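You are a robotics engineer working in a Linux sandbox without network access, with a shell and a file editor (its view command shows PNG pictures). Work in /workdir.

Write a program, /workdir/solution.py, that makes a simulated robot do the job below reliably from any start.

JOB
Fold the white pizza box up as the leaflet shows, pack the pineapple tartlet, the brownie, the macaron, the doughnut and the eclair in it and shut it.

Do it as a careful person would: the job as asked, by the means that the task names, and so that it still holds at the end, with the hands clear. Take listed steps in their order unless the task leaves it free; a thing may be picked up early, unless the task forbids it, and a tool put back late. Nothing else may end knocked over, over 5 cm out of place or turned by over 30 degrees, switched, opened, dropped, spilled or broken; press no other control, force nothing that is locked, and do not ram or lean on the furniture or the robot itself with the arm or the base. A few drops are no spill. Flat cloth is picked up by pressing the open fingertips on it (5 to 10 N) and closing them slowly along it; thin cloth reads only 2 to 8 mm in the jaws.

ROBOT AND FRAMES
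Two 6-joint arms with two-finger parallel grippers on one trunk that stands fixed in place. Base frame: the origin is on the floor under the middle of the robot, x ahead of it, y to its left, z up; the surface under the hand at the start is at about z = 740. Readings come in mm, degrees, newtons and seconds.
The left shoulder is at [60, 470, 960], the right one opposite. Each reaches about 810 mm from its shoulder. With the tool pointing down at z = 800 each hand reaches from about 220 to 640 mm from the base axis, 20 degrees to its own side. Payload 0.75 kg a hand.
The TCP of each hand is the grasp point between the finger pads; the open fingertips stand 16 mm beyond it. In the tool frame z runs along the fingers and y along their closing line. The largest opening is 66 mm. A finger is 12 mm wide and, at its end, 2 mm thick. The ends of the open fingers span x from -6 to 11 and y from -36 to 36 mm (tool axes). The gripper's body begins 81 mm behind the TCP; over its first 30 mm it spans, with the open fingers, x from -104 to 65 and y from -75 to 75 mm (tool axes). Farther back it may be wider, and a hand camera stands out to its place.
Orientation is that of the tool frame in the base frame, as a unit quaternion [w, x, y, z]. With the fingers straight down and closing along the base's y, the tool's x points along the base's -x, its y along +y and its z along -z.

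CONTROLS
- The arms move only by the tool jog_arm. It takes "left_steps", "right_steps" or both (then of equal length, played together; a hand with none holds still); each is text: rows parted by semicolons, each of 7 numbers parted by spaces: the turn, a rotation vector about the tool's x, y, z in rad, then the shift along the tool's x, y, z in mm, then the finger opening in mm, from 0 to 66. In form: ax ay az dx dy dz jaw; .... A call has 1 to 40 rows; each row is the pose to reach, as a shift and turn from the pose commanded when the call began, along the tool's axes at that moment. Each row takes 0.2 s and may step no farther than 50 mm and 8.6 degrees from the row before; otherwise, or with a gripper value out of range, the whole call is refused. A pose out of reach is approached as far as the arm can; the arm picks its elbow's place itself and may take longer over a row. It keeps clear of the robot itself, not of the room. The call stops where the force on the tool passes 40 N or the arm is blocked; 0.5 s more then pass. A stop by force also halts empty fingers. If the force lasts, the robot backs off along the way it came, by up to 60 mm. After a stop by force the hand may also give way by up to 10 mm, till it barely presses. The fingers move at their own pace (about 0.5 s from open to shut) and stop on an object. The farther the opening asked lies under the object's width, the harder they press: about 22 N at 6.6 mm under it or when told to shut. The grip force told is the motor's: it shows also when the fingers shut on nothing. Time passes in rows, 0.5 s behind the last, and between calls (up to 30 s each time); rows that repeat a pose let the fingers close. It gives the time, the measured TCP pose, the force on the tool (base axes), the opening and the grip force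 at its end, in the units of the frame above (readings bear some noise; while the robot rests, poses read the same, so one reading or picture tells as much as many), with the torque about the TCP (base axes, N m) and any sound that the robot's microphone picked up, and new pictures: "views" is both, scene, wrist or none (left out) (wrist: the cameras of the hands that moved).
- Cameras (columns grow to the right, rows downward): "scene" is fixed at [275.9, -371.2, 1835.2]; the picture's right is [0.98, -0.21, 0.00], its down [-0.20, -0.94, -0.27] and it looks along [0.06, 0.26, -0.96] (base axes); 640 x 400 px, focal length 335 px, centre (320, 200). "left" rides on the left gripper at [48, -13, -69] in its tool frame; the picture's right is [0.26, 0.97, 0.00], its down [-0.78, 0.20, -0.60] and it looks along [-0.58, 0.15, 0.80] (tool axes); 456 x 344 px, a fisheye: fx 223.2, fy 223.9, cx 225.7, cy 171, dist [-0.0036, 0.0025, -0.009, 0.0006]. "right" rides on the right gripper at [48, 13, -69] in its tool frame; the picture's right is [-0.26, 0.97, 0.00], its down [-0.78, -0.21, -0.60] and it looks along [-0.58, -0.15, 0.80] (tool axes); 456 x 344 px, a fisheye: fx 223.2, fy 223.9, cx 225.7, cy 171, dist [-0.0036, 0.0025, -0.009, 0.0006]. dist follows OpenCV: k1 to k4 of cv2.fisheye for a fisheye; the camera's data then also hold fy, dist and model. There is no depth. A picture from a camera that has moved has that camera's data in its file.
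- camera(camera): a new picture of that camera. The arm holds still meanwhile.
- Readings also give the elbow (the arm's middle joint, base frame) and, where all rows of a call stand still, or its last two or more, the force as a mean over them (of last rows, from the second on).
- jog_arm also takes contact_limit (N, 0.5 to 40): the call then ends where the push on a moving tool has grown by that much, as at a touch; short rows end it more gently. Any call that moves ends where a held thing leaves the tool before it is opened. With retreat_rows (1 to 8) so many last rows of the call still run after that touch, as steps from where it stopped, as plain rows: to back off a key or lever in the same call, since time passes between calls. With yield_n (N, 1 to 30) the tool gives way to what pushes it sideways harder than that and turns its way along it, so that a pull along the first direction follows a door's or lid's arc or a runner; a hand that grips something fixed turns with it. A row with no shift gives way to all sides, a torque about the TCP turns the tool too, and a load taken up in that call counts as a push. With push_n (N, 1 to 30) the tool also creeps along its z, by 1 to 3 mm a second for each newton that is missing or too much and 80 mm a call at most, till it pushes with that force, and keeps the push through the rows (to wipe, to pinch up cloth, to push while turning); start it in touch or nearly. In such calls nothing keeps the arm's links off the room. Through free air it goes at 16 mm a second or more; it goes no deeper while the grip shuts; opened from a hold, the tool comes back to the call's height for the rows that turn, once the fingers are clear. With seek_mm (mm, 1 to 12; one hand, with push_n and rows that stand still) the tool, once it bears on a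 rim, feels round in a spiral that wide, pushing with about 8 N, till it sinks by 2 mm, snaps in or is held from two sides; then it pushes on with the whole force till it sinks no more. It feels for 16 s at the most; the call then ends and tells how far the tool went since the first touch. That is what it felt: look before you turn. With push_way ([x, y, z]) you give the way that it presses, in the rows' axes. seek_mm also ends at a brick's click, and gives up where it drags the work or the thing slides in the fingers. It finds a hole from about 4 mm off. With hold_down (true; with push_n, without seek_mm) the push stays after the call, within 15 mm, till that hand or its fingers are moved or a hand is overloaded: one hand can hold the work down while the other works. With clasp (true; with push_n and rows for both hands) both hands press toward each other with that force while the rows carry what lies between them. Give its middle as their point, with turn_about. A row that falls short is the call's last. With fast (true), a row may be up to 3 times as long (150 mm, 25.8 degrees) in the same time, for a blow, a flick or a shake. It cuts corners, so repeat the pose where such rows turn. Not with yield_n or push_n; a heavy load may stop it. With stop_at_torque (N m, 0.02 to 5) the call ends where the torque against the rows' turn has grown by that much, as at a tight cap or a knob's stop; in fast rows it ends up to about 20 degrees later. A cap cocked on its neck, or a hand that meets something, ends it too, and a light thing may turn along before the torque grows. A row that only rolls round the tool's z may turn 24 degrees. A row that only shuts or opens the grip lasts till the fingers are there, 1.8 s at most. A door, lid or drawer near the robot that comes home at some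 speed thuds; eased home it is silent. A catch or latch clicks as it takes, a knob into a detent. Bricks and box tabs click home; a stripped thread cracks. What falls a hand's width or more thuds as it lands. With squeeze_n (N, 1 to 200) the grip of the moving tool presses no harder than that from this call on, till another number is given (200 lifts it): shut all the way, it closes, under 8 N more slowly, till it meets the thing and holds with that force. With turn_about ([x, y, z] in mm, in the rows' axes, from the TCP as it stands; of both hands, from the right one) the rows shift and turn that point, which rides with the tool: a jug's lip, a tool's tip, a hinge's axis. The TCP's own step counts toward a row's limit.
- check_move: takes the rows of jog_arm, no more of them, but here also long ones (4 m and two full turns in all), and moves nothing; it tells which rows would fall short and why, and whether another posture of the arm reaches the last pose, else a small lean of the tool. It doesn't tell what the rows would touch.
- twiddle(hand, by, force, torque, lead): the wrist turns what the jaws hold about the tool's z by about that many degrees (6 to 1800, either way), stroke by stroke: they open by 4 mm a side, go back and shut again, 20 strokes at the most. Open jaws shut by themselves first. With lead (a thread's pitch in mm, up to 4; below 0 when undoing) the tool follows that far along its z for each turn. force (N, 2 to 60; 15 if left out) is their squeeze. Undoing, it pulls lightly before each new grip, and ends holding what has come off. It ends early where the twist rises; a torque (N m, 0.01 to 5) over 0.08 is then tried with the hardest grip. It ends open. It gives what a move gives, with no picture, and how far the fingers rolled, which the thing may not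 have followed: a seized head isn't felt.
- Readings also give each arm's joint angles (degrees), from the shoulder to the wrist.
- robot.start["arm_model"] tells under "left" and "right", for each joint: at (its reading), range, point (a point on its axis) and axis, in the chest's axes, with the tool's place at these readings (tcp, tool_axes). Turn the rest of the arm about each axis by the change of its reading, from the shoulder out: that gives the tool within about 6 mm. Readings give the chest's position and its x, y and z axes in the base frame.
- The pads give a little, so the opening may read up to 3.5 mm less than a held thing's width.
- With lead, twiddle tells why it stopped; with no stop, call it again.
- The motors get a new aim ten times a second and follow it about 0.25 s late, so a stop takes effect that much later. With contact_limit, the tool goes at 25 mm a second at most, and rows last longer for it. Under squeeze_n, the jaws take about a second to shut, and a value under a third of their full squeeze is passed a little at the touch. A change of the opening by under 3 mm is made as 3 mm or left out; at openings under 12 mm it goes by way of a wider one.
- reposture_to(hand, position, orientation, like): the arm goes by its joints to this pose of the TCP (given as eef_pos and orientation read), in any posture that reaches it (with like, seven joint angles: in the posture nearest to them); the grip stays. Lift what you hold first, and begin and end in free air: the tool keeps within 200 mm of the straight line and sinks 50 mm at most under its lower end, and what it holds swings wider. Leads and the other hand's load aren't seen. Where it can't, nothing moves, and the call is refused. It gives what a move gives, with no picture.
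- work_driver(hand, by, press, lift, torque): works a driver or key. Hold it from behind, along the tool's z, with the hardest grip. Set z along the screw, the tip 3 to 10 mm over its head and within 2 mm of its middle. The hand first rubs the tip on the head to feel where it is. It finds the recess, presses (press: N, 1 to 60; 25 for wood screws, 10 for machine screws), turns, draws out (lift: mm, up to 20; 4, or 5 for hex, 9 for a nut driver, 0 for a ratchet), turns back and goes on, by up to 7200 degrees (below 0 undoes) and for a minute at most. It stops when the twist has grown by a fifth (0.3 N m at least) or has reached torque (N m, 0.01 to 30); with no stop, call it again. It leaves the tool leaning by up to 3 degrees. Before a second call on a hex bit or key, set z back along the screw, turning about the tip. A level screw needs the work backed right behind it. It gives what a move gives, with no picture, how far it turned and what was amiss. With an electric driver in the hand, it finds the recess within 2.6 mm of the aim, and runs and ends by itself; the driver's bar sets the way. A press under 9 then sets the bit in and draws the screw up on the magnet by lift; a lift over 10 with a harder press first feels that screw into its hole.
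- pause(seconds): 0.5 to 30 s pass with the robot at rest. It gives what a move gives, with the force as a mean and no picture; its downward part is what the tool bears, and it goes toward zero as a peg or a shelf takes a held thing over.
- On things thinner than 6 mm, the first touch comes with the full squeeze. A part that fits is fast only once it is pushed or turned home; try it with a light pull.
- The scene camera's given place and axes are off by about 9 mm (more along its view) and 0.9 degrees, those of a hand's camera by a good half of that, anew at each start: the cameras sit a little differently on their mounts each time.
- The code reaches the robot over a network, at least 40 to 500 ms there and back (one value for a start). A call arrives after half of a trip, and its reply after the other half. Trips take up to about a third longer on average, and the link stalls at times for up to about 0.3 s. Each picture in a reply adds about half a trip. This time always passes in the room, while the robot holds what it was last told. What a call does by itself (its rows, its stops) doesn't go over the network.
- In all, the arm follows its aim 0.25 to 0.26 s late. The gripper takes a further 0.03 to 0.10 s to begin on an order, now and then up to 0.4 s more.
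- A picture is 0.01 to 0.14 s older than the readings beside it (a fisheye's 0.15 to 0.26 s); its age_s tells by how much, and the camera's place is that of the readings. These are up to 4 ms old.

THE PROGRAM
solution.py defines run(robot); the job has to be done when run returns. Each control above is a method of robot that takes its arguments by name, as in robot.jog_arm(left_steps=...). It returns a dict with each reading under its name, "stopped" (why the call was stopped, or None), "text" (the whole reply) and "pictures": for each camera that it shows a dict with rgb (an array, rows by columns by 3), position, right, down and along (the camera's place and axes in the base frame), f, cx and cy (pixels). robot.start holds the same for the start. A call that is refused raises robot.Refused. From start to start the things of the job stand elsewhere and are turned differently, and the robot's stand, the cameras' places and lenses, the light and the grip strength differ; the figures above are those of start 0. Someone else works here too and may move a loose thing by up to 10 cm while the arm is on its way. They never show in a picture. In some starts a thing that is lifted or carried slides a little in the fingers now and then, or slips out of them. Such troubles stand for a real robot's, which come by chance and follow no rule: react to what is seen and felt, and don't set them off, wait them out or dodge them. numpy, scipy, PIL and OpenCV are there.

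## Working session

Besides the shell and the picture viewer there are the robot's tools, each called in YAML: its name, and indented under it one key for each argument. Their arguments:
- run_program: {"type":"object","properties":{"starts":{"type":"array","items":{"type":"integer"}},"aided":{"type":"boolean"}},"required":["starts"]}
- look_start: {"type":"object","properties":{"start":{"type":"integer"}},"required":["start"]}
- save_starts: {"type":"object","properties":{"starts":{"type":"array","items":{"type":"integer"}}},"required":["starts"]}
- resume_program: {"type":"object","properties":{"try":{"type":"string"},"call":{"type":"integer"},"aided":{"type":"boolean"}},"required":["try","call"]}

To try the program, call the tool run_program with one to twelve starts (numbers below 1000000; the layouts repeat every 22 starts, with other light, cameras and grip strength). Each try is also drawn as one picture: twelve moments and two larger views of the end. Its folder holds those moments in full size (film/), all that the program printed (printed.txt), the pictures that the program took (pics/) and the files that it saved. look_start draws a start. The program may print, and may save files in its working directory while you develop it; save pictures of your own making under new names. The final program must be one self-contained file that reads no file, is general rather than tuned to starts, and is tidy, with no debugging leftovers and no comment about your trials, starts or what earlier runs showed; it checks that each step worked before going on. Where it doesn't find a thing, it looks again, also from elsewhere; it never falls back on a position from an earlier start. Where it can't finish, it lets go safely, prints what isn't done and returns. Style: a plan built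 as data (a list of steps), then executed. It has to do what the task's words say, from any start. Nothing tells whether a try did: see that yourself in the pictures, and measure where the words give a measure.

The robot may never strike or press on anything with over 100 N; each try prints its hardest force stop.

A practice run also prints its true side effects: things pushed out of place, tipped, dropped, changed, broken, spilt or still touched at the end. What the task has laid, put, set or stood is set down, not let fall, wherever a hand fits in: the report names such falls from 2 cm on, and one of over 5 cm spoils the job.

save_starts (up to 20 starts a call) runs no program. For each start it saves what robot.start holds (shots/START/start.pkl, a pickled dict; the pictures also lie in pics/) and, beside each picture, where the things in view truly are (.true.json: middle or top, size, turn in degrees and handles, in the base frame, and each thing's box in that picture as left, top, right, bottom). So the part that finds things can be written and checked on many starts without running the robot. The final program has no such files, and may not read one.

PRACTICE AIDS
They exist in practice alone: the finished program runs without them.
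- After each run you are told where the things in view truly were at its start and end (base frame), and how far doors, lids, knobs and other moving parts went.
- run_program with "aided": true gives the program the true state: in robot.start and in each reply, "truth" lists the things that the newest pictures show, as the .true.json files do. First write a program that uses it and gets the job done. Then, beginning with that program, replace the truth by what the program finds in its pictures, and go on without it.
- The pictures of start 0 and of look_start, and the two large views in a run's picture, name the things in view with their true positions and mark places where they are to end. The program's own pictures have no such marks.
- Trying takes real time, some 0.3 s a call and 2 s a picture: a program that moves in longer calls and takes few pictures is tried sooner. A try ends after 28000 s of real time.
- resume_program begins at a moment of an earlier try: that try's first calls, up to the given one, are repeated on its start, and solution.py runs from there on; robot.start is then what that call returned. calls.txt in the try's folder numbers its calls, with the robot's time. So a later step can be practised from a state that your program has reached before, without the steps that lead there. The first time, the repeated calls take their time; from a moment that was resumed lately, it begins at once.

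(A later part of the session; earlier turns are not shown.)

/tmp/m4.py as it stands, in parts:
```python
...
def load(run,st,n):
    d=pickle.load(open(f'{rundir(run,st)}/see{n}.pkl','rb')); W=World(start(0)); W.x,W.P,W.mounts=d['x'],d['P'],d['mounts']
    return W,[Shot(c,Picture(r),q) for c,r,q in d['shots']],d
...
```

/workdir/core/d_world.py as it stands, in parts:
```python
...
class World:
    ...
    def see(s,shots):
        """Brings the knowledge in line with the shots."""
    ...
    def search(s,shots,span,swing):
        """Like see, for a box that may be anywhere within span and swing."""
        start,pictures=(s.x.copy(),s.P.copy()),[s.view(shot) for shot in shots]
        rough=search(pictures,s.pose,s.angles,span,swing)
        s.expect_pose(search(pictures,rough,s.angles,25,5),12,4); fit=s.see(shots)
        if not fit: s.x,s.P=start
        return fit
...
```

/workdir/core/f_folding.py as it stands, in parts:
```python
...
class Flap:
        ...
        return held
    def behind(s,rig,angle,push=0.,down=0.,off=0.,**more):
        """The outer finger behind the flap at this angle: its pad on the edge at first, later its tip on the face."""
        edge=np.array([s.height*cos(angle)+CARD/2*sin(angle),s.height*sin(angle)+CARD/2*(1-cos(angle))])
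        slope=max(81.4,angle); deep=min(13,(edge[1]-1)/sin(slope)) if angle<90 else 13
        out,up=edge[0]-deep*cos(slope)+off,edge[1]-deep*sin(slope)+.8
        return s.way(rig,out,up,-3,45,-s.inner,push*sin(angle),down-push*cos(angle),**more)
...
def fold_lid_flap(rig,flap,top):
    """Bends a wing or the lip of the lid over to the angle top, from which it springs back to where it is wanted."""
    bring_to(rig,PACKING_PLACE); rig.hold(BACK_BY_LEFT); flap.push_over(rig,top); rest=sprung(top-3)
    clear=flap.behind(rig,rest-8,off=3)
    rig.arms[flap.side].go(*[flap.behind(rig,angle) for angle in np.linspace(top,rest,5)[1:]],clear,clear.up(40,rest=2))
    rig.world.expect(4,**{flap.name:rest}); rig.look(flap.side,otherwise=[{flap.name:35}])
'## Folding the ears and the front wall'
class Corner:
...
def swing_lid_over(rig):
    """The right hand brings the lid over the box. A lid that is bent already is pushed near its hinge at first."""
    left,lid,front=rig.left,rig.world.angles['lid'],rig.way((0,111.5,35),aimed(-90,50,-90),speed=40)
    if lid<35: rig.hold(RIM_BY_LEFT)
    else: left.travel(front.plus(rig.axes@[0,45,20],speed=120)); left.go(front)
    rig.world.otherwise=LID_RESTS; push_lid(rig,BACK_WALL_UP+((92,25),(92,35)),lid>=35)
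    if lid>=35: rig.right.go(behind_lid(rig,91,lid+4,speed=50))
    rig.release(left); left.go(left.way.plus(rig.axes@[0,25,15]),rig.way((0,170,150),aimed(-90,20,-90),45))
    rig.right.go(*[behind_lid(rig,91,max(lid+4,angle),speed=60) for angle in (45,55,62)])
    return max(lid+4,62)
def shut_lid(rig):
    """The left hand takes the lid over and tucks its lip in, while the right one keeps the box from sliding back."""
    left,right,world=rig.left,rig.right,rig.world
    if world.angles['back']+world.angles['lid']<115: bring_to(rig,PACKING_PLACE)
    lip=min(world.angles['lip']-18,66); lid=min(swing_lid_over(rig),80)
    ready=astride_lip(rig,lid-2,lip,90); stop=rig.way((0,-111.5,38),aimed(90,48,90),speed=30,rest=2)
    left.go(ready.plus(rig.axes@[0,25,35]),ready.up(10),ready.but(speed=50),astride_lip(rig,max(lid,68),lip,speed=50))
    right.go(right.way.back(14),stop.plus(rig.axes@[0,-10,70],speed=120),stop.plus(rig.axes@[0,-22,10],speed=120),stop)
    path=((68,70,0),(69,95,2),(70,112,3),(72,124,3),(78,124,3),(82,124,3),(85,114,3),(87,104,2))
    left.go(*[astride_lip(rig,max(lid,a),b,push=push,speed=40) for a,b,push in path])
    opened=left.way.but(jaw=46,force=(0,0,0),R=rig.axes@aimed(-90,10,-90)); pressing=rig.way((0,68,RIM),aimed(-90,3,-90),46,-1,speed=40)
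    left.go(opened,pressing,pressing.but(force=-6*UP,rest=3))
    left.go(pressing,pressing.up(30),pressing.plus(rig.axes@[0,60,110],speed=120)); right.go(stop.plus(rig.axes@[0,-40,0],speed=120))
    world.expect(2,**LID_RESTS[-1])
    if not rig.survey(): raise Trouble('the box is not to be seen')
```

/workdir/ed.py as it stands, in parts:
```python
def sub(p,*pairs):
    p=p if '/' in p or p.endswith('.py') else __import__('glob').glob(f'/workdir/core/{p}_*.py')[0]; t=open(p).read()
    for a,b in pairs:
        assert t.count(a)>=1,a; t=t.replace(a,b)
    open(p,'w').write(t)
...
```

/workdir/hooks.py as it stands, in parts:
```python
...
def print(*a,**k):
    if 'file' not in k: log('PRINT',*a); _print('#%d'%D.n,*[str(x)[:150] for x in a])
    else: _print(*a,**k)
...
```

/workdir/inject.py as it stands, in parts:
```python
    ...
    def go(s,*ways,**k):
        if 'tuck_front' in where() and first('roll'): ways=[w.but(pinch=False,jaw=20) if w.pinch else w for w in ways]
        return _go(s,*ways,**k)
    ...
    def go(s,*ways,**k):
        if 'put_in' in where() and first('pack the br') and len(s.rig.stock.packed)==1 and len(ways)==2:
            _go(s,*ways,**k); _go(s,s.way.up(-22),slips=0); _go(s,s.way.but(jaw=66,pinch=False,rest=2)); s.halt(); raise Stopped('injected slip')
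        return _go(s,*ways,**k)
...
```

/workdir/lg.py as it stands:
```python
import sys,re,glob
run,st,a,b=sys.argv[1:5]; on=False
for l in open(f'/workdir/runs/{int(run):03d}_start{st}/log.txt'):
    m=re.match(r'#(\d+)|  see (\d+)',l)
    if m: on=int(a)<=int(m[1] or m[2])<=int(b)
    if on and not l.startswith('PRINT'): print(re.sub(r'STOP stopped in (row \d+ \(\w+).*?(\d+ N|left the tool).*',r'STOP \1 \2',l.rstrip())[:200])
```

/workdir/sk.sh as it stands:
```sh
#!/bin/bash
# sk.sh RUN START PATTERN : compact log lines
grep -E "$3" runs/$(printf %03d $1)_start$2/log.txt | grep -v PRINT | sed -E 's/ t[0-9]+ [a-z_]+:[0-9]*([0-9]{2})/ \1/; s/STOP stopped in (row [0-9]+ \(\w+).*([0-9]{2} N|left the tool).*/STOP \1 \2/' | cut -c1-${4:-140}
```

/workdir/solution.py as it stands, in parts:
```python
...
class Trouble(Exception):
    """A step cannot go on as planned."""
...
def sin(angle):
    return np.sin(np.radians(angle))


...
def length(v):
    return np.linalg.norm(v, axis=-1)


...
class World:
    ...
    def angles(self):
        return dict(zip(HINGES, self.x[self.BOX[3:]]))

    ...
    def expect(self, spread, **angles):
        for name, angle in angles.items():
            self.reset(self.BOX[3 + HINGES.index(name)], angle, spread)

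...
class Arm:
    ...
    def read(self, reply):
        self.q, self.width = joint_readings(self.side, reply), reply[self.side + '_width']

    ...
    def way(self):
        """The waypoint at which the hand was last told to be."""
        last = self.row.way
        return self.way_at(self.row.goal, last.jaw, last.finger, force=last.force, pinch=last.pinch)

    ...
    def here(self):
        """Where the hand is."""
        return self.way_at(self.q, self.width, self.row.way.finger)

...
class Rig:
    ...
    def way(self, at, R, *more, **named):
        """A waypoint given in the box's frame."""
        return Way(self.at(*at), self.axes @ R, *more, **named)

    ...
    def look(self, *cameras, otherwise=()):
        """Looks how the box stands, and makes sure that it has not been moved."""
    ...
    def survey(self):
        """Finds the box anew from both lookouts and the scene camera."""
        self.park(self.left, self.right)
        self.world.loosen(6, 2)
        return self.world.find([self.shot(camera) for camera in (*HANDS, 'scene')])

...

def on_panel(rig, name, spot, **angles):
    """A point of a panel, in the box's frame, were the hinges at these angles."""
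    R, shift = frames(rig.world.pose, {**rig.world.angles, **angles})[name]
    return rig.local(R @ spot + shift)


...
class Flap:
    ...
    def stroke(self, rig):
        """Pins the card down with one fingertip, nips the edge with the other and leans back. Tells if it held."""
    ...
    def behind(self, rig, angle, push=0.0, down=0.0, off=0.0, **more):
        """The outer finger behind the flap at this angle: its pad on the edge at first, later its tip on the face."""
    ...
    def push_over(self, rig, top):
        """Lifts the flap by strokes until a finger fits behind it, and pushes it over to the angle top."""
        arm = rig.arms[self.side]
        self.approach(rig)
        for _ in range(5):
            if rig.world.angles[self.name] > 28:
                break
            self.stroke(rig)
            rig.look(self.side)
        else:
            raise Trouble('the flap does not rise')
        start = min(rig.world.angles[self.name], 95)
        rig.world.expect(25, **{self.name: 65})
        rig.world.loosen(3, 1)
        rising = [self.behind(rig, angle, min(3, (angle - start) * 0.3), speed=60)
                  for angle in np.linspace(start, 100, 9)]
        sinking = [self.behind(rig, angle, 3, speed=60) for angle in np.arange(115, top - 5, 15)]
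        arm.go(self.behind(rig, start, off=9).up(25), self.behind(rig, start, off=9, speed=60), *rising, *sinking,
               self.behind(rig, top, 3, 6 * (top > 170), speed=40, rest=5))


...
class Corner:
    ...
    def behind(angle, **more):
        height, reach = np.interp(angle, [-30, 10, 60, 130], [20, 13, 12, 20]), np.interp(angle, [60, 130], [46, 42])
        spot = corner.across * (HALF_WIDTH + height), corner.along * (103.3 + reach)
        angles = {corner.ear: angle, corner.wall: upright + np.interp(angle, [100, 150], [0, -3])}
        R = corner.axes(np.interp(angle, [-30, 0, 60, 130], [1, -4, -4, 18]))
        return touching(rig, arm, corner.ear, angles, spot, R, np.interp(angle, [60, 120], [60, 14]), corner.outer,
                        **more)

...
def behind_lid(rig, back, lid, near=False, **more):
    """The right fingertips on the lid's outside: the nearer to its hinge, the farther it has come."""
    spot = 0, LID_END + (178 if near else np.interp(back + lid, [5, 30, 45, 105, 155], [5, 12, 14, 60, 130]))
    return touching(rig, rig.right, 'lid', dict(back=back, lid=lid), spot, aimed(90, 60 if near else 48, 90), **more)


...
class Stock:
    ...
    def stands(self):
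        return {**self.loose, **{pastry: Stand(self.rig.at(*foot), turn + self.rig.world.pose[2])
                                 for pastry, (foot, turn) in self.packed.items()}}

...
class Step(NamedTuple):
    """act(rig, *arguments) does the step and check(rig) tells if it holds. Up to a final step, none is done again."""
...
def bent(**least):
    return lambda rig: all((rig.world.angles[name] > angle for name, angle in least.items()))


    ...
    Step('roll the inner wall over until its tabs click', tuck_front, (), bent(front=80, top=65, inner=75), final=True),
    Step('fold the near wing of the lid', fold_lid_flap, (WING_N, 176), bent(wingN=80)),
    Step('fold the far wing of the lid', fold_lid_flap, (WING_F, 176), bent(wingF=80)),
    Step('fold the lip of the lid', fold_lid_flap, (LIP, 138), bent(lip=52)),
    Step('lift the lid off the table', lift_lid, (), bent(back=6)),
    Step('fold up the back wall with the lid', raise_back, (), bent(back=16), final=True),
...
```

```bash
cd /workdir && for s in 0 1 6 8 9 15 16 17 18 19 20 21; do echo "-- $s"; awk '/== STEP fold the near wing/{on=1} /== STEP lift the lid/{on=0} on' runs/066_start$s/log.txt | grep -E "push_over" | sed -E 's/ t[0-9]+ [a-z_]+:[0-9]*([0-9]{2})/ \1/' | cut -c1-120; done
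```

```text
-- 0
#209 92 |r -66,-234,7 off 1,1,2 w45/45 F -7,-4,12 wingN=172
#224 92 |r 68,-297,6 off 1,-2,0 w45/45 F 6,0,15 P421,8,-5 wingF=172
#254 92 |r 0,-342,24 off 0,-3,0 w46/45 F -9,-8,6 lip=136
-- 1
#160 92 |r -67,-234,7 off 0,1,1 w46/45 F -6,-3,16 wingN=172
#175 92 |r 67,-297,6 off 1,-2,0 w45/45 F 9,1,16 P421,9,-4 wingF=172
#190 92 |r 0,-342,23 off 0,-2,0 w45/45 F -6,-6,6 lip=137
-- 6
#187 92 |r -66,-234,7 off 1,1,1 w45/45 F -6,-3,14 wingN=172
#202 92 |r 68,-296,6 off 2,-1,0 w46/45 F 7,-1,14 P422,12,-3 wingF=172
#217 92 |r 0,-341,23 off 0,-1,-1 w45/45 F -10,-7,7 lip=139
-- 8
#186 92 |r -66,-235,7 off 0,0,1 w45/45 F -9,-7,14 wingN=172
#201 92 |r 71,-295,7 off 5,0,1 w46/45 F 8,2,11 P417,6,-5 wingF=163
#231 92 |r 1,-342,23 off 1,-2,-1 w46/45 F -10,-9,6 lip=137
-- 9
#199 92 |r -66,-233,7 off 1,2,1 w45/45 F -4,-1,11 P423,11,0 wingN=172
#214 92 |r 69,-296,6 off 3,-1,0 w46/45 F 5,0,13 P427,7,-5 wingF=172
#244 92 |r 0,-343,24 off 0,-3,0 w46/45 F -8,-9,5 lip=136
-- 15
#161 92 |r -66,-234,7 off 1,1,1 w45/45 F -6,-4,10 wingN=172
#181 92 |r 67,-295,7 off 1,0,1 w46/45 F 0,-2,12 P417,11,-5 wingF=172
#211 92 |r 1,-339,26 off 1,0,2 w46/45 F -8,-6,6 lip=134
-- 16
#153 92 |r -67,-234,7 off 0,1,1 w46/45 F -7,-5,13 wingN=172
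#173 92 |r 68,-295,6 off 2,0,0 w46/45 F 8,1,12 P424,7,-5 wingF=172
#188 92 |r -1,-342,24 off -1,-2,0 w46/45 F -8,-7,7 lip=136
-- 17
#165 92 |r -67,-234,7 off -1,1,2 w46/45 F -9,-4,17 P414,14,0 wingN=172
#185 92 |r 67,-297,6 off 0,-2,1 w45/45 F -1,-3,16 P420,10,-5 wingF=172
#200 92 |r 1,-342,22 off 1,-3,-2 w46/45 F -5,-7,5 lip=138
-- 18
#181 92 |r -66,-234,8 off 0,1,2 w46/45 F -4,-3,14 wingN=172
#234 92 |r 69,-296,6 off 2,-1,0 w46/45 F 7,0,14 P417,11,-3 wingF=172
#254 92 |r 0,-340,23 off 0,-1,0 w46/45 F -9,-6,7 lip=136
-- 19
#186 92 |r -66,-233,7 off 1,2,1 w46/45 F -6,-3,14 wingN=172
#201 92 |r 103,-299,37 off 5,-4,4 w46/45 F 14,0,-5 P424,9,-4 lid=3 wingF=75
#225 92 |r 67,-296,5 off 0,-1,0 w46/45 F 8,0,14 P422,11,-3 wingF=172
#240 92 |r 1,-342,24 off 1,-2,0 w45/45 F -6,-7,5 lip=135
-- 20
#152 92 |r -66,-235,7 off 0,0,2 w45/45 F -6,-4,15 P417,12,1 wingN=172
#172 92 |r 68,-296,7 off 2,-1,1 w45/45 F 2,-1,12 P424,9,-5 wingF=172
#187 92 |r 0,-342,24 off 0,-3,0 w45/45 F -7,-7,5 lip=136
-- 21
#194 92 |r -68,-234,7 off -2,1,1 w45/45 F -11,-7,19 wingN=172
#219 92 |r 69,-295,6 off 3,0,0 w45/45 F 8,1,16 P417,11,-5 wingF=172
#249 92 |r 0,-342,23 off 0,-2,0 w46/45 F -11,-8,4 lip=136
```

```bash
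cd /workdir && python - <<'EOF'
import pickle,glob,re,numpy as np
import importlib.util,sys
H="front top inner back lid lip sideN frontEarN backEarN wingN sideF frontEarF backEarF wingF".split()
for s in (8,0,1,6,16,20):
    fs=sorted(glob.glob(f'runs/066_start{s}/see*.pkl'),key=lambda f:int(re.search(r'see(\d+)',f)[1]))
    out=[]
    for f in fs:
        d=pickle.load(open(f,'rb')); k=d['known']
        if k.get('wingF',0)>80 and 'shut' not in d['where'] and 'put_in' not in d['where']:
            i=39+H.index('wingF'); j=39+H.index('wingN')
            out.append(f"{d['where'].split(':')[0][:6]} N{d['x'][j]:.0f}~{d['P'][j,j]**.5:.0f} F{d['x'][i]:.0f}~{d['P'][i,i]**.5:.0f}")
    print(s,' | '.join(out[:13]))
EOF
./sk.sh 66 18 "^#(1[89][0-9]|2[0-4][0-9]) " | head -70
```

```text
8 look N95~4 F95~4 | look N96~2 F95~4 | bring_ N95~1 F87~1 | look N96~1 F87~1 | look N95~1 F87~1 | look N95~1 F87~1 | look N95~1 F87~1 | look N95~1 F87~1 | look N95~1 F87~1 | look N95~1 F87~0 | look N95~1 F87~0 | look N95~1 F87~0 | look N95~0 F87~0
0 look N94~1 F95~4 | look N94~1 F95~4 | bring_ N94~1 F94~1 | look N94~1 F94~1 | look N94~0 F94~1 | look N94~0 F94~0 | look N94~0 F94~0 | look N94~0 F94~0 | look N94~0 F94~0 | look N94~0 F94~0 | look N94~0 F94~0 | look N94~0 F94~0 | survey N94~0 F94~0
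1 look N95~4 F95~4 | look N93~2 F95~4 | look N93~2 F94~3 | look N93~2 F94~2 | look N93~2 F93~2 | look N93~2 F92~2 | look N92~1 F93~1 | look N94~1 F93~1 | look N93~1 F94~1 | look N93~0 F94~1 | look N93~0 F94~0 | survey N93~0 F93~0
6 look N94~1 F95~4 | look N94~1 F93~1 | look N94~1 F93~1 | look N94~1 F93~1 | look N94~1 F93~1 | look N94~1 F93~1 | look N94~1 F93~1 | look N94~0 F93~1 | look N94~0 F93~1 | look N94~0 F93~0 | look N94~0 F93~0 | survey N94~0 F93~0
16 look N95~4 F95~4 | look N92~2 F95~4 | look N92~2 F92~2 | look N92~2 F92~2 | look N92~2 F92~1 | look N92~2 F92~1 | bring_ N92~1 F93~1 | look N92~1 F93~1 | look N92~1 F93~0 | look N93~0 F93~0 | look N93~0 F93~0 | look N93~0 F93~0 | look N93~0 F92~0
20 look N95~4 F95~4 | look N92~2 F95~4 | look N92~2 F94~2 | look N92~2 F94~1 | look N92~2 F93~1 | look N92~2 F93~1 | bring_ N94~1 F94~1 | look N94~1 F94~1 | look N94~1 F94~0 | look N94~1 F94~0 | look N94~1 F94~0 | look N94~1 F94~0 | look N94~0 F94~0
#181 92 |r -66,-234,8 off 0,1,2 w46/45 F -4,-3,14 wingN=172
#182 31 |r -103,-235,73 off 0,0,0 w45/45 F 2,1,-7 wingN=94
#184 37 |r 91,-294,29 off 2,1,2 w63/66 F 3,2,3
#186 52 |r 89,-294,3 off 1,1,0 w57/57 F 7,2,22
#187 54 |r 91,-294,2 off 3,1,0 w49/52 F 13,3,26
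#188 58 |r 94,-296,5 off 6,-1,2 w0/48 F 2,1,4 P414,13,-1
#189 62 |r 89,-295,28 off 0,0,1 w65/66 F -14,-6,2
#191 52 |r 89,-294,3 off 1,1,0 w56/57 F 1,1,19
#192 54 |r 89,-294,3 off 1,1,0 w51/52 F 13,3,22 P414,14,-1
#193 58 |r 89,-295,4 off 1,0,1 w15/50 F 2,2,4 P415,13,-1
#194 62 |r 90,-294,29 off 1,1,2 w65/66 F -15,-6,2
#196 52 |r 89,-295,3 off 1,0,0 w57/57 F -3,-1,18
#197 54 |r 91,-295,2 off 3,0,0 w49/52 F 19,5,28
#198 58 |r 87,-296,4 off -1,-1,0 w20/48 F 2,3,8 P416,12,-2
#199 62 |r 89,-296,28 off 0,-1,0 w65/66 F -15,-5,3
#201 52 |r 88,-296,3 off 0,-1,0 w57/57 F 3,0,18
#202 54 |r 89,-295,2 off 1,0,-1 w51/52 F 16,4,26
#203 58 |r 86,-297,4 off -2,-2,0 w48/50 F 15,4,6 P417,12,-3 wingF=39
#204 62 |r 90,-295,29 off 1,0,1 w66/66 F -14,-5,3 wingF=15
#206 52 |r 89,-296,3 off 1,-1,0 w55/56 F 10,4,18
#207 54 |r 89,-296,3 off 1,-1,0 w49/51 F 19,4,26
#208 58 |r 87,-297,4 off -1,-2,0 w42/48 F 12,2,17 P418,11,-4 wingF=66
#209 62 |r 89,-296,36 off 0,-1,1 w66/66 F -14,-5,3 P419,11,-5 wingF=30
#211 64 |l 6,-124,11 off 0,-3,7 w0/0 F -4,4,-5
#212 01 |l -5,-93,59 off 0,0,4 w0/0 F 12,-17,-5
#213 01 |r 98,-294,92 off 1,0,1 w66/66 F -2,0,-6 inner=98
#214 76 |l -40,216,136 off 0,0,1 w66/66 F 10,-8,-3
#215 76 |r 21,-276,136 off 1,1,1 w66/66 F 12,4,-1
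#219 66 |l -1,105,87 off -1,1,0 w66/66 F -9,11,2
#222 69 |l 0,103,17 off 0,0,0 w32/32 F 2,0,4
#223 70 |l -1,103,16 off -1,0,-1 w9/10 F 1,-1,8
#224 73 |l 0,102,16 off 0,-1,-1 w9/10 F 10,-10,-7 P413,12,-1
#225 74 |l -2,103,88 off -2,0,1 w66/66 F -1,1,-7 P414,13,-1
#228 84 |l -1,-125,74 off -1,0,0 w66/66 F -1,2,4
#231 87 |l 0,-124,3 off 0,1,0 w0/0 F 6,-9,20
#232 37 |r 89,-295,34 off 0,0,-2 w66/66 F -2,0,4
#234 92 |r 69,-296,6 off 2,-1,0 w46/45 F 7,0,14 P417,11,-3 wingF=172
#235 31 |r 103,-296,74 off 0,-1,1 w45/45 F -1,0,-7 wingF=92
#237 37 |r 1,-355,29 off 1,-2,2 w66/66 F 3,1,6
#239 52 |r 1,-358,3 off 1,-6,0 w57/57 F 7,-4,21
#240 54 |r 1,-359,3 off 1,-7,0 w56/52 F -6,-14,23
#241 58 |r -4,-358,4 off -4,-6,1 w29/55 F -6,-4,4 lip=9
#242 62 |r 1,-353,29 off 1,1,1 w65/66 F 7,2,-8 P416,12,-3
#244 52 |r -1,-354,3 off -1,-2,0 w55/56 F 0,0,20
#245 54 |r -1,-354,3 off -1,-1,0 w49/51 F -6,-7,21
#246 58 |r -1,-357,4 off -1,-4,0 w41/48 F -6,-16,15 lip=64
#247 62 |r -2,-355,35 off -2,-1,1 w64/66 F 11,4,-7 lip=28
#249 52 |r 0,-354,3 off 0,-2,0 w52/52 F 2,-2,22
```

```bash
cd /workdir && python lg.py 66 15 268 305 | cut -c1-170; for s in 0 1 6 8 15 16 17 18 20 21; do echo "-- $s"; ./sk.sh 66 $s "tuck_front" 150 | tail -4; done
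```

```text
  see 268 r 121 0.74 m86 [414.   14.1  -0.2] err [ 5.  -0.9 -0.2] front=93~2(90) inner=91~2(96) 0.0s
#269 t660 put_in:1859 |l -40,60,12 off 0,0,2 w40/42 F 2,-1,6
#270 t663 put_in:1862 |l -41,60,79 off -1,0,0 w66/66 F 0,1,-7
  glance 271 confirm:1740 mac 0.84 e0,0 in | (dou 0.26)
== STEP pack the doughnut at call 271
#272 t668 pick_up:1812 |l 37,379,83 off 2,-1,2 w66/66 F 13,-2,-5
  glance 273 confirm:1740 dou 0.82 e2,-1
#274 t670 pick_up:1816 |l 34,380,40 off -1,0,1 w66/66 F 1,0,5
  glance 275 confirm:1740 dou 0.66 e1,-1
#276 t672 pick_up:1819 |l 35,380,12 off -1,0,1 w66/66 F -10,0,4
#277 t676 pick_up:1820 |l 38,380,12 off 1,0,0 w48/56 F -6,1,3
#278 t678 put_in:1853 |l 36,338,43 off 0,171,-2 w29/56 F -2,1,-1 STOP row 5 (left left the tool
#279 t680 let_go:1101 |l 36,351,101 off 0,1,3 w43/43 F -1,-1,-8 |r -1,-282,132 off -3,0,-3 w66/66 F -1,0,2
#280 t682 let_go:1101 |r 1,-286,189 off 1,0,3 w66/66 F 0,1,-7
#281 t684 park:1076 |l -20,215,138 off -1,2,3 w66/66 F 0,1,-8
#282 t685 sync:942
#283 t686 park:1076 |l -21,212,137 off -2,0,2 w66/66 F 1,-1,5
#284 t688 park:1076 |r 2,-284,139 off 0,-1,4 w66/66 F 1,0,6
#285 t688 sync:942
#286 t690 park:1076 |r 1,-282,136 off -1,0,1 w66/66 F 1,-1,4
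  see 289 l+r+s 410 0.74 m277 [413.8  13.6  -0.1] err [ 4.8 -1.4 -0.1] front=94~2(90) inner=90~2(96) 0.1s
== FAILED pack the doughnut
== STEP pack the doughnut at call 289
#290 t693 find_pastries:1766 |l -4,277,262 off 0,1,2 w66/66 F -1,-2,-7
  glance 291 find_pastries:1767 ecl 0.86 e3,-2 1d
#292 t696 find_pastries:1766 |l -4,181,259 off 0,5,-1 w66/66 F -12,10,-5
  glance 293 find_pastries:1767 bro 0.78 e-2,6 -0d in | mac 0.88 e-1,1 in | (ecl 0.62)
#294 t700 find_pastries:1766 |l -4,377,259 off 0,1,-1 w66/66 F 12,-4,3
  glance 295 find_pastries:1767 (pin 0.33) | (bro 0.61) | dou 0.76 e0,-1 | ecl 0.96 e1,0 -1d
#296 t705 pick_up:1812 |l 36,380,82 off 0,0,1 w66/66 F 3,0,5
  glance 297 confirm:1740 dou 0.83 e0,-1
#298 t707 pick_up:1816 |l 35,380,40 off -1,1,0 w66/66 F 2,1,4
  glance 299 confirm:1740 dou 0.63 e0,-1
#300 t709 pick_up:1819 |l 35,380,11 off -2,1,0 w66/66 F -2,0,4
#301 t712 pick_up:1820 |l 36,380,11 off -1,1,-1 w46/56 F -4,1,4
#302 t715 put_in:1853 |l 35,171,44 off -1,3,-1 w46/56 F -11,6,2
  see 303 r 123 0.75 m88 [413.5  13.7  -0.1] err [ 4.5 -1.3 -0.1] front=94~2(90) inner=90~2(96) 0.0s
#304 t719 put_in:1859 |l 36,-48,12 off 0,0,3 w46/56 F 4,-4,4
#305 t722 put_in:1862 |l 35,-48,81 off -1,0,2 w65/66 F 0,2,-6
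  glance 306 confirm:1740 pin 0.73 e0,0 in | dou 0.82 e0,-2 in
== STEP pack the eclair at call 306
-- 0
#171 74 |l 2,108,22 off 2,-2,10 w21/20 F -11,18,5 P410,-91,0 front=88 top=75 inner=89
#172 74 |l 2,109,19 off 2,-1,7 w20/20 F -11,18,3 P409,-90,0 top=80 inner=99 heard: click, click
#173 77 |l 2,116,78 off 2,-2,6 w30/30 F 1,-1,-6
#174 82 |l 2,102,79 off 2,0,5 w0/0 F 1,-1,-6
-- 1
#126 71 |l 1,108,19 off 1,-1,7 w22/17 F -9,16,7 P412,-89,-3 top=97 inner=62
#127 74 |l 0,109,14 off 0,-1,2 w20/20 F -11,18,3 top=80 inner=99 frontEarN=90 heard: click, click
#128 77 |l -1,119,74 off -1,1,2 w30/30 F 1,0,-6
#129 82 |l 1,102,75 off 1,0,1 w0/0 F 0,0,-6
-- 6
#153 74 |l -1,109,14 off -1,-1,2 w21/20 F 5,-8,10 P417,-86,0 top=82 inner=84
#154 74 |l -1,110,11 off -1,0,-1 w20/20 F -13,21,2 top=80 inner=99 heard: click, click
#155 77 |l -1,117,71 off -1,-1,-1 w30/30 F -2,4,-6
#156 82 |l 0,103,76 off 0,1,3 w0/0 F -2,2,-6
-- 8
#147 71 |l 0,107,17 off 0,-2,5 w22/17 F -8,13,5 top=94 inner=67
#148 74 |l -1,110,13 off -1,0,1 w20/20 F -12,17,2 top=80 inner=100 heard: click, click
#149 77 |l 0,116,74 off 0,-2,2 w30/30 F 0,0,-7
#150 82 |l 0,102,76 off 0,0,2 w0/0 F 0,0,-6
-- 15
#127 74 |l -1,108,15 off -1,-2,3 w20/20 F -12,17,3 P408,-90,-3 top=76 inner=92
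#128 74 |l -1,111,13 off -1,1,1 w20/20 F -13,19,2 P407,-89,-3 top=79 inner=100 heard: click, click
#129 77 |l 0,118,71 off 0,0,-1 w30/30 F 0,2,-7
#130 82 |l 0,104,75 off 0,3,1 w0/0 F -2,2,-6 top=83 inner=96
-- 16
#119 74 |l -2,109,16 off -2,-1,4 w20/20 F -12,19,4 P412,-91,1 top=76 inner=92
#120 74 |l 1,109,13 off 1,-1,1 w20/20 F -11,20,3 P412,-92,1 top=79 inner=100 heard: click, click
#121 77 |l 1,118,73 off 1,0,1 w30/30 F 0,0,-6
#122 82 |l 0,102,75 off 0,1,1 w0/0 F 0,1,-7
-- 17
#131 71 |l 0,110,15 off 0,1,3 w22/17 F -9,16,4 top=89 inner=74
#132 74 |l 0,111,13 off 0,1,1 w20/20 F -12,20,2 P414,-84,0 top=79 inner=100 heard: click, click
#133 77 |l 0,120,72 off 0,2,0 w30/30 F -2,3,-6
#134 82 |l 1,103,74 off 1,1,0 w0/0 F -1,1,-7 top=85 inner=94
-- 18
#147 71 |l 0,108,17 off 0,-1,5 w22/17 F -10,16,4 P407,-88,-1 top=93 inner=68
#148 74 |l -1,110,13 off -1,0,1 w20/20 F -12,20,3 top=80 inner=99 heard: click, click
#149 77 |l -1,119,74 off -1,1,2 w30/30 F -2,1,-7
#150 82 |l 0,104,74 off 0,2,0 w0/0 F -1,1,-6
-- 20
#118 71 |l -1,109,15 off -1,0,3 w20/17 F -10,17,4 P414,-88,1 top=82 inner=84
#119 74 |l 1,111,12 off 1,1,0 w20/20 F -11,18,2 front=90 top=79 inner=100 heard: click, click
#120 77 |l 0,118,74 off 0,0,2 w30/30 F -2,1,-6
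#121 82 |l 2,102,76 off 2,0,2 w0/0 F -1,2,-6
-- 21
#160 71 |l -1,107,18 off -1,-2,6 w22/17 F -9,14,6 inner=63
#161 74 |l -2,109,11 off -2,-1,-1 w20/20 F -11,19,3 top=80 inner=99 heard: click, click
#162 77 |l -1,118,74 off -1,0,2 w30/30 F -1,2,-6
#163 82 |l 1,101,77 off 1,0,3 w0/0 F -2,2,-7
```

```bash
cd /workdir && cat ed.py
: > inject.py
python - <<'EOF'
from ed import *
sub('f',("""    def behind(s,rig,angle,push=0.,down=0.,off=0.,**more):
        \"\"\"The outer finger behind the flap at this angle: its pad on the edge at first, later its tip on the face.\"\"\"
""","""    def behind(s,rig,angle,push=0.,down=0.,off=0.,**more):
        \"\"\"The outer finger behind the flap at this angle: its pad on the edge at first, later its tip on the face.\"\"\"
"""),
("deep=min(13,(edge[1]-1)/sin(slope)) if angle<90 else 13","deep=min(13,(edge[1]-1)/sin(slope)) if angle<90 else np.interp(angle,[165,175],[13,7])"),
("""        for _ in range(5):
            if rig.world.angles[s.name]>28: break
            s.stroke(rig); rig.look(s.side)
        else: raise Trouble('the flap does not rise')
""","""        for _ in range(7):
            if rig.world.angles[s.name]<28: s.stroke(rig); rig.look(s.side)
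        if rig.world.angles[s.name]<28: raise Trouble('the flap does not rise')
"""),
("rig.world.expect(4,**{flap.name:rest}); rig.look(flap.side,otherwise=[{flap.name:35}])\n","rig.world.expect(5,**{flap.name:rest}); rig.look(flap.side,otherwise=[{flap.name:35}])\n"),
("""    rig.right.go(*[behind_lid(rig,91,max(lid+4,angle),speed=60) for angle in (45,55,62)])
""","""    rig.right.go(*[behind_lid(rig,91,max(lid+4,angle),speed=60) for angle in (45,55,62)])
    if length(rig.right.here.at-rig.right.way.at)>20: raise Trouble('the lid is caught on a wall')
"""),
("    if not rig.survey(): raise Trouble('the box is not to be seen')","    inspect(rig)"),
("def on_panel(rig","""def inspect(rig):
    \"\"\"Takes both hands away and looks how the box stands.\"\"\"
    if not rig.survey(): raise Trouble('the box is not to be seen')
def on_panel(rig"""))
sub('h',("bent(wingN=80)","bent(wingN=89.5)"),("bent(wingF=80)","bent(wingF=89.5)"),
("      Step('lift the lid off","      Step('look over the flaps',inspect,(),bent()),\n      Step('lift the lid off"))
EOF
python build.py && wc -l solution.py && grep -n "inspect" solution.py
```

```text
def sub(p,*pairs):
    p=p if '/' in p or p.endswith('.py') else __import__('glob').glob(f'/workdir/core/{p}_*.py')[0]; t=open(p).read()
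    for a,b in pairs:
        assert t.count(a)>=1,a; t=t.replace(a,b)
    open(p,'w').write(t)
def between(p,first,last,new):
    p=p if '/' in p or p.endswith('.py') else __import__('glob').glob(f'/workdir/core/{p}_*.py')[0]; t=open(p).read(); a=t.index(first); b=t.index(last,a) if last else len(t)
    open(p,'w').write(t[:a]+new+t[b:])
1990 lines; long: []
1990 solution.py
1189:def inspect(rig):
1618:    inspect(rig)
1940:    Step('look over the flaps', inspect, (), bent()),
```

```bash
cd /workdir && sed -i 's/\binspect\b/look_at_box/g' core/*.py && python build.py && python - <<'EOF'
import ast; ast.parse(open('/workdir/solution.py').read())
EOF
python build.py dev >/dev/null && timeout 500 python dry.py 3 2>&1 | tail -15; python build.py
```

```text
1990 lines; long: []
   136 push_lid 237 | right body 7 rail/lip 14/19
find the pastries 527
pack the pineapple tartlet 535
pack the brownie 553
pack the macaron 571
pack the doughnut 590
pack the eclair 611
look over the packed box 631
shut the lid 634
   180 push_lid 237 | right body -2 rail/lip 12/20
   183 swing_lid_over 258 | right body 0 forearm/lip 5/6
   185 shut_lid 268 | right body -32 wrist/lid 6/15
   189 shut_lid 273 | right body -18 mount/lid 0/2
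The box is folded, packed and shut.
3 time 686 calls 191 pics 99 cpu 10
1990 lines; long: []
```

run_program:
  starts: [22,23,24,25,26,27,28,29,30,31,32,33]

```text
start 22: the program ran to its end; ended at 880 s after 376 calls; force stops 0; side effects: none; picture: runs/067_start22/film.png
truly, at the start (base frame, mm): white pizza box middle [472.0, -190.0, 741.0], turned 179.0 degrees; pineapple tartlet middle [375.0, 373.0, 756.0], turned 167.0 degrees; white pizza box inside top [472.0, -192.0, 743.0], turned 179.0 degrees; brownie middle [474.0, 351.0, 755.0], turned 179.0 degrees; macaron middle [351.0, 295.0, 756.0], turned 167.0 degrees; doughnut middle [342.0, 216.0, 754.0], turned 167.0 degrees; eclair middle [446.0, 231.0, 755.0], turned 175.0 degrees; white pizza box right front ear middle [348.0, -55.0, 741.0], turned to -0.0 degrees (shut 90.0, open 0.0); baking tray middle [406.0, 286.0, 746.0], turned 167.0 degrees; white pizza box right side middle [345.0, -188.0, 741.0], turned to 0.0 degrees (shut 90.0, open 0.0); white pizza box wall top middle [476.0, -29.0, 741.0], turned to -0.0 degrees (shut 90.0, open 0.0); white pizza box inner wall middle [476.0, -1.0, 741.0], turned to 0.0 degrees (shut 90.0, open 0.0); white pizza box front wall middle [475.0, -58.0, 741.0], turned to -0.0 degrees (shut 90.0, open 0.0); white pizza box right back ear middle [343.0, -319.0, 741.0], turned to 0.0 degrees (shut 90.0, open 0.0); white pizza box left front ear middle [602.0, -60.0, 741.0], turned to -0.0 degrees (shut 90.0, open 0.0); white pizza box back wall middle [470.0, -322.0, 741.0], turned to -0.0 degrees (shut 90.0, open 0.0)
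truly, at the end (base frame, mm): white pizza box wall top middle [415.0, 112.0, 793.0], turned to 81.5 degrees (shut 90.0, open 0.0); baking tray middle [406.0, 286.0, 746.0], turned 167.0 degrees; white pizza box front wall middle [415.0, 115.0, 767.0], turned to 89.5 degrees (shut 90.0, open 0.0); white pizza box inner wall middle [415.0, 108.0, 768.0], turned to 97.6 degrees (shut 90.0, open 0.0); white pizza box back wall middle [414.0, -98.0, 767.0], turned to 89.9 degrees (shut 90.0, open 0.0); white pizza box lid middle [415.0, 3.0, 789.0], turned to 92.0 degrees (shut 90.0, open 0.0); white pizza box right side middle [314.0, 9.0, 767.0], turned to 91.2 degrees (shut 90.0, open 0.0); white pizza box left side middle [516.0, 8.0, 767.0], turned to 89.9 degrees (shut 90.0, open 0.0); leaflet middle [774.0, 164.0, 873.0], turned -79.0 degrees
truly, parts that move: white pizza box right front ear turns from 90 (shut) to 0 (open) degrees: -0 at the start, -68.2 to 172 on the way, 89.6 at the end; white pizza box right side turns from 90 (shut) to 0 (open) degrees: 0 at the start, 0 to 157.9 on the way, 91.2 at the end; white pizza box wall top turns from 90 (shut) to 0 (open) degrees: -0 at the start, -0 to 97.1 on the way, 81.5 at the end; white pizza box inner wall turns from 90 (shut) to 0 (open) degrees: 0 at the start, 0 to 99.7 on the way, 97.6 at the end; white pizza box front wall turns from 90 (shut) to 0 (open) degrees: -0 at the start, -0.2 to 90.6 on the way, 89.5 at the end; white pizza box right back ear turns from 90 (shut) to 0 (open) degrees: 0 at the start, -68.2 to 171.1 on the way, 89.6 at the end; white pizza box left front ear turns from 90 (shut) to 0 (open) degrees: -0 at the start, -65.3 to 171.6 on the way, 89.6 at the end; white pizza box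 back wall turns from 90 (shut) to 0 (open) degrees: -0 at the start, -0 to 90.5 on the way, 89.9 at the end
Trouble with "fold the far wing of the lid": the flap does not rise
The box is folded, packed and shut.

start 23: the program ran to its end; ended at 798 s after 338 calls; force stops 0; side effects: none; picture: runs/067_start23/film.png
truly, at the start (base frame, mm): white pizza box middle [431.0, -83.0, 741.0], turned 163.0 degrees; pineapple tartlet middle [525.0, 353.0, 756.0], turned 58.0 degrees; white pizza box inside top [431.0, -84.0, 743.0], turned 163.0 degrees; brownie middle [471.0, 267.0, 755.0], turned 70.0 degrees; macaron middle [459.0, 401.0, 756.0], turned 58.0 degrees; doughnut middle [388.0, 436.0, 754.0], turned 58.0 degrees; eclair middle [367.0, 333.0, 755.0], turned 66.0 degrees; white pizza box right side middle [310.0, -46.0, 741.0], turned to 0.0 degrees (shut 90.0, open 0.0); white pizza box right front ear middle [348.0, 80.0, 741.0], turned to -0.0 degrees (shut 90.0, open 0.0); white pizza box front wall middle [469.0, 44.0, 741.0], turned to -0.0 degrees (shut 90.0, open 0.0); white pizza box wall top middle [477.0, 72.0, 741.0], turned to -0.0 degrees (shut 90.0, open 0.0); white pizza box right back ear middle [272.0, -173.0, 741.0], turned to 0.0 degrees (shut 90.0, open 0.0); white pizza box inner wall middle [486.0, 99.0, 741.0], turned to 0.0 degrees (shut 90.0, open 0.0); white pizza box back wall middle [394.0, -210.0, 741.0], turned to -0.0 degrees (shut 90.0, open 0.0); baking tray middle [432.0, 352.0, 746.0], turned 58.0 degrees; white pizza box left side middle [553.0, -119.0, 741.0], turned to 0.0 degrees (shut 90.0, open 0.0)
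truly, at the end (base frame, mm): white pizza box wall top middle [424.0, 114.0, 793.0], turned to 82.3 degrees (shut 90.0, open 0.0); white pizza box front wall middle [424.0, 117.0, 767.0], turned to 89.5 degrees (shut 90.0, open 0.0); white pizza box inner wall middle [424.0, 110.0, 768.0], turned to 96.8 degrees (shut 90.0, open 0.0); baking tray middle [432.0, 352.0, 746.0], turned 58.0 degrees; white pizza box back wall middle [416.0, -96.0, 767.0], turned to 90.0 degrees (shut 90.0, open 0.0); white pizza box lid middle [420.0, 6.0, 789.0], turned to 91.9 degrees (shut 90.0, open 0.0); white pizza box right side middle [319.0, 15.0, 767.0], turned to 91.2 degrees (shut 90.0, open 0.0); white pizza box left side middle [521.0, 7.0, 767.0], turned to 91.2 degrees (shut 90.0, open 0.0); leaflet middle [741.0, 180.0, 873.0], turned -84.0 degrees
truly, parts that move: white pizza box right side turns from 90 (shut) to 0 (open) degrees: 0 at the start, 0 to 157.5 on the way, 91.2 at the end; white pizza box right front ear turns from 90 (shut) to 0 (open) degrees: -0 at the start, -66.7 to 172 on the way, 89.6 at the end; white pizza box front wall turns from 90 (shut) to 0 (open) degrees: -0 at the start, -0.2 to 89.9 on the way, 89.5 at the end; white pizza box wall top turns from 90 (shut) to 0 (open) degrees: -0 at the start, -0 to 97.5 on the way, 82.3 at the end; white pizza box right back ear turns from 90 (shut) to 0 (open) degrees: 0 at the start, -66.7 to 168.4 on the way, 89.8 at the end; white pizza box inner wall turns from 90 (shut) to 0 (open) degrees: 0 at the start, 0 to 99.3 on the way, 96.8 at the end; white pizza box back wall turns from 90 (shut) to 0 (open) degrees: -0 at the start, -0 to 90.5 on the way, 90 at the end; white pizza box left side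 turns from 90 (shut) to 0 (open) degrees: 0 at the start, 0 to 160.1 on the way, 91.2 at the end
The box is folded, packed and shut.

start 24: the program ran to its end; ended at 716 s after 298 calls; force stops 0; side effects: none; picture: runs/067_start24/film.png
truly, at the start (base frame, mm): white pizza box middle [441.0, -81.0, 741.0], turned 174.0 degrees; pineapple tartlet middle [539.0, 340.0, 756.0], turned 68.0 degrees; white pizza box inside top [441.0, -83.0, 743.0], turned 174.0 degrees; brownie middle [500.0, 246.0, 755.0], turned 80.0 degrees; macaron middle [466.0, 376.0, 756.0], turned 68.0 degrees; doughnut middle [390.0, 399.0, 754.0], turned 68.0 degrees; eclair middle [387.0, 294.0, 755.0], turned 76.0 degrees; white pizza box right front ear middle [328.0, 63.0, 741.0], turned to -0.0 degrees (shut 90.0, open 0.0); white pizza box right side middle [315.0, -69.0, 741.0], turned to 0.0 degrees (shut 90.0, open 0.0); white pizza box front wall middle [454.0, 50.0, 741.0], turned to -0.0 degrees (shut 90.0, open 0.0); white pizza box wall top middle [457.0, 79.0, 741.0], turned to -0.0 degrees (shut 90.0, open 0.0); white pizza box inner wall middle [460.0, 107.0, 741.0], turned to 0.0 degrees (shut 90.0, open 0.0); white pizza box right back ear middle [302.0, -200.0, 741.0], turned to 0.0 degrees (shut 90.0, open 0.0); baking tray middle [448.0, 323.0, 746.0], turned 68.0 degrees; white pizza box back wall middle [428.0, -213.0, 741.0], turned to -0.0 degrees (shut 90.0, open 0.0); white pizza box left front ear middle [580.0, 38.0, 741.0], turned to -0.0 degrees (shut 90.0, open 0.0)
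truly, at the end (base frame, mm): white pizza box inside top [417.0, 9.0, 743.0], turned 176.0 degrees; white pizza box wall top middle [424.0, 114.0, 793.0], turned to 83.1 degrees (shut 90.0, open 0.0); white pizza box front wall middle [424.0, 118.0, 767.0], turned to 89.5 degrees (shut 90.0, open 0.0); white pizza box inner wall middle [423.0, 111.0, 768.0], turned to 96.1 degrees (shut 90.0, open 0.0); baking tray middle [448.0, 323.0, 746.0], turned 68.0 degrees; white pizza box back wall middle [410.0, -95.0, 767.0], turned to 90.3 degrees (shut 90.0, open 0.0); white pizza box lid middle [417.0, 6.0, 789.0], turned to 91.6 degrees (shut 90.0, open 0.0); white pizza box right side middle [316.0, 17.0, 767.0], turned to 91.3 degrees (shut 90.0, open 0.0); white pizza box left side middle [519.0, 5.0, 767.0], turned to 89.4 degrees (shut 90.0, open 0.0); leaflet middle [747.0, 197.0, 873.0], turned -91.0 degrees
truly, parts that move: white pizza box right front ear turns from 90 (shut) to 0 (open) degrees: -0 at the start, -72.4 to 169 on the way, 89.6 at the end; white pizza box right side turns from 90 (shut) to 0 (open) degrees: 0 at the start, 0 to 159.2 on the way, 91.3 at the end; white pizza box front wall turns from 90 (shut) to 0 (open) degrees: -0 at the start, -0.1 to 90.5 on the way, 89.5 at the end; white pizza box wall top turns from 90 (shut) to 0 (open) degrees: -0 at the start, -0 to 97.7 on the way, 83.1 at the end; white pizza box inner wall turns from 90 (shut) to 0 (open) degrees: 0 at the start, -0.5 to 99.2 on the way, 96.1 at the end; white pizza box right back ear turns from 90 (shut) to 0 (open) degrees: 0 at the start, -72.3 to 169.5 on the way, 90 at the end; white pizza box back wall turns from 90 (shut) to 0 (open) degrees: -0 at the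 start, -0.1 to 90.5 on the way, 90.3 at the end; white pizza box left front ear turns from 90 (shut) to 0 (open) degrees: -0 at the start, -60.7 to 171.2 on the way, 89.6 at the end
The box is folded, packed and shut.

start 25: the program ran to its end; ended at 779 s after 338 calls; force stops 1, the hardest at 42 N; side effects: none; picture: runs/067_start25/film.png
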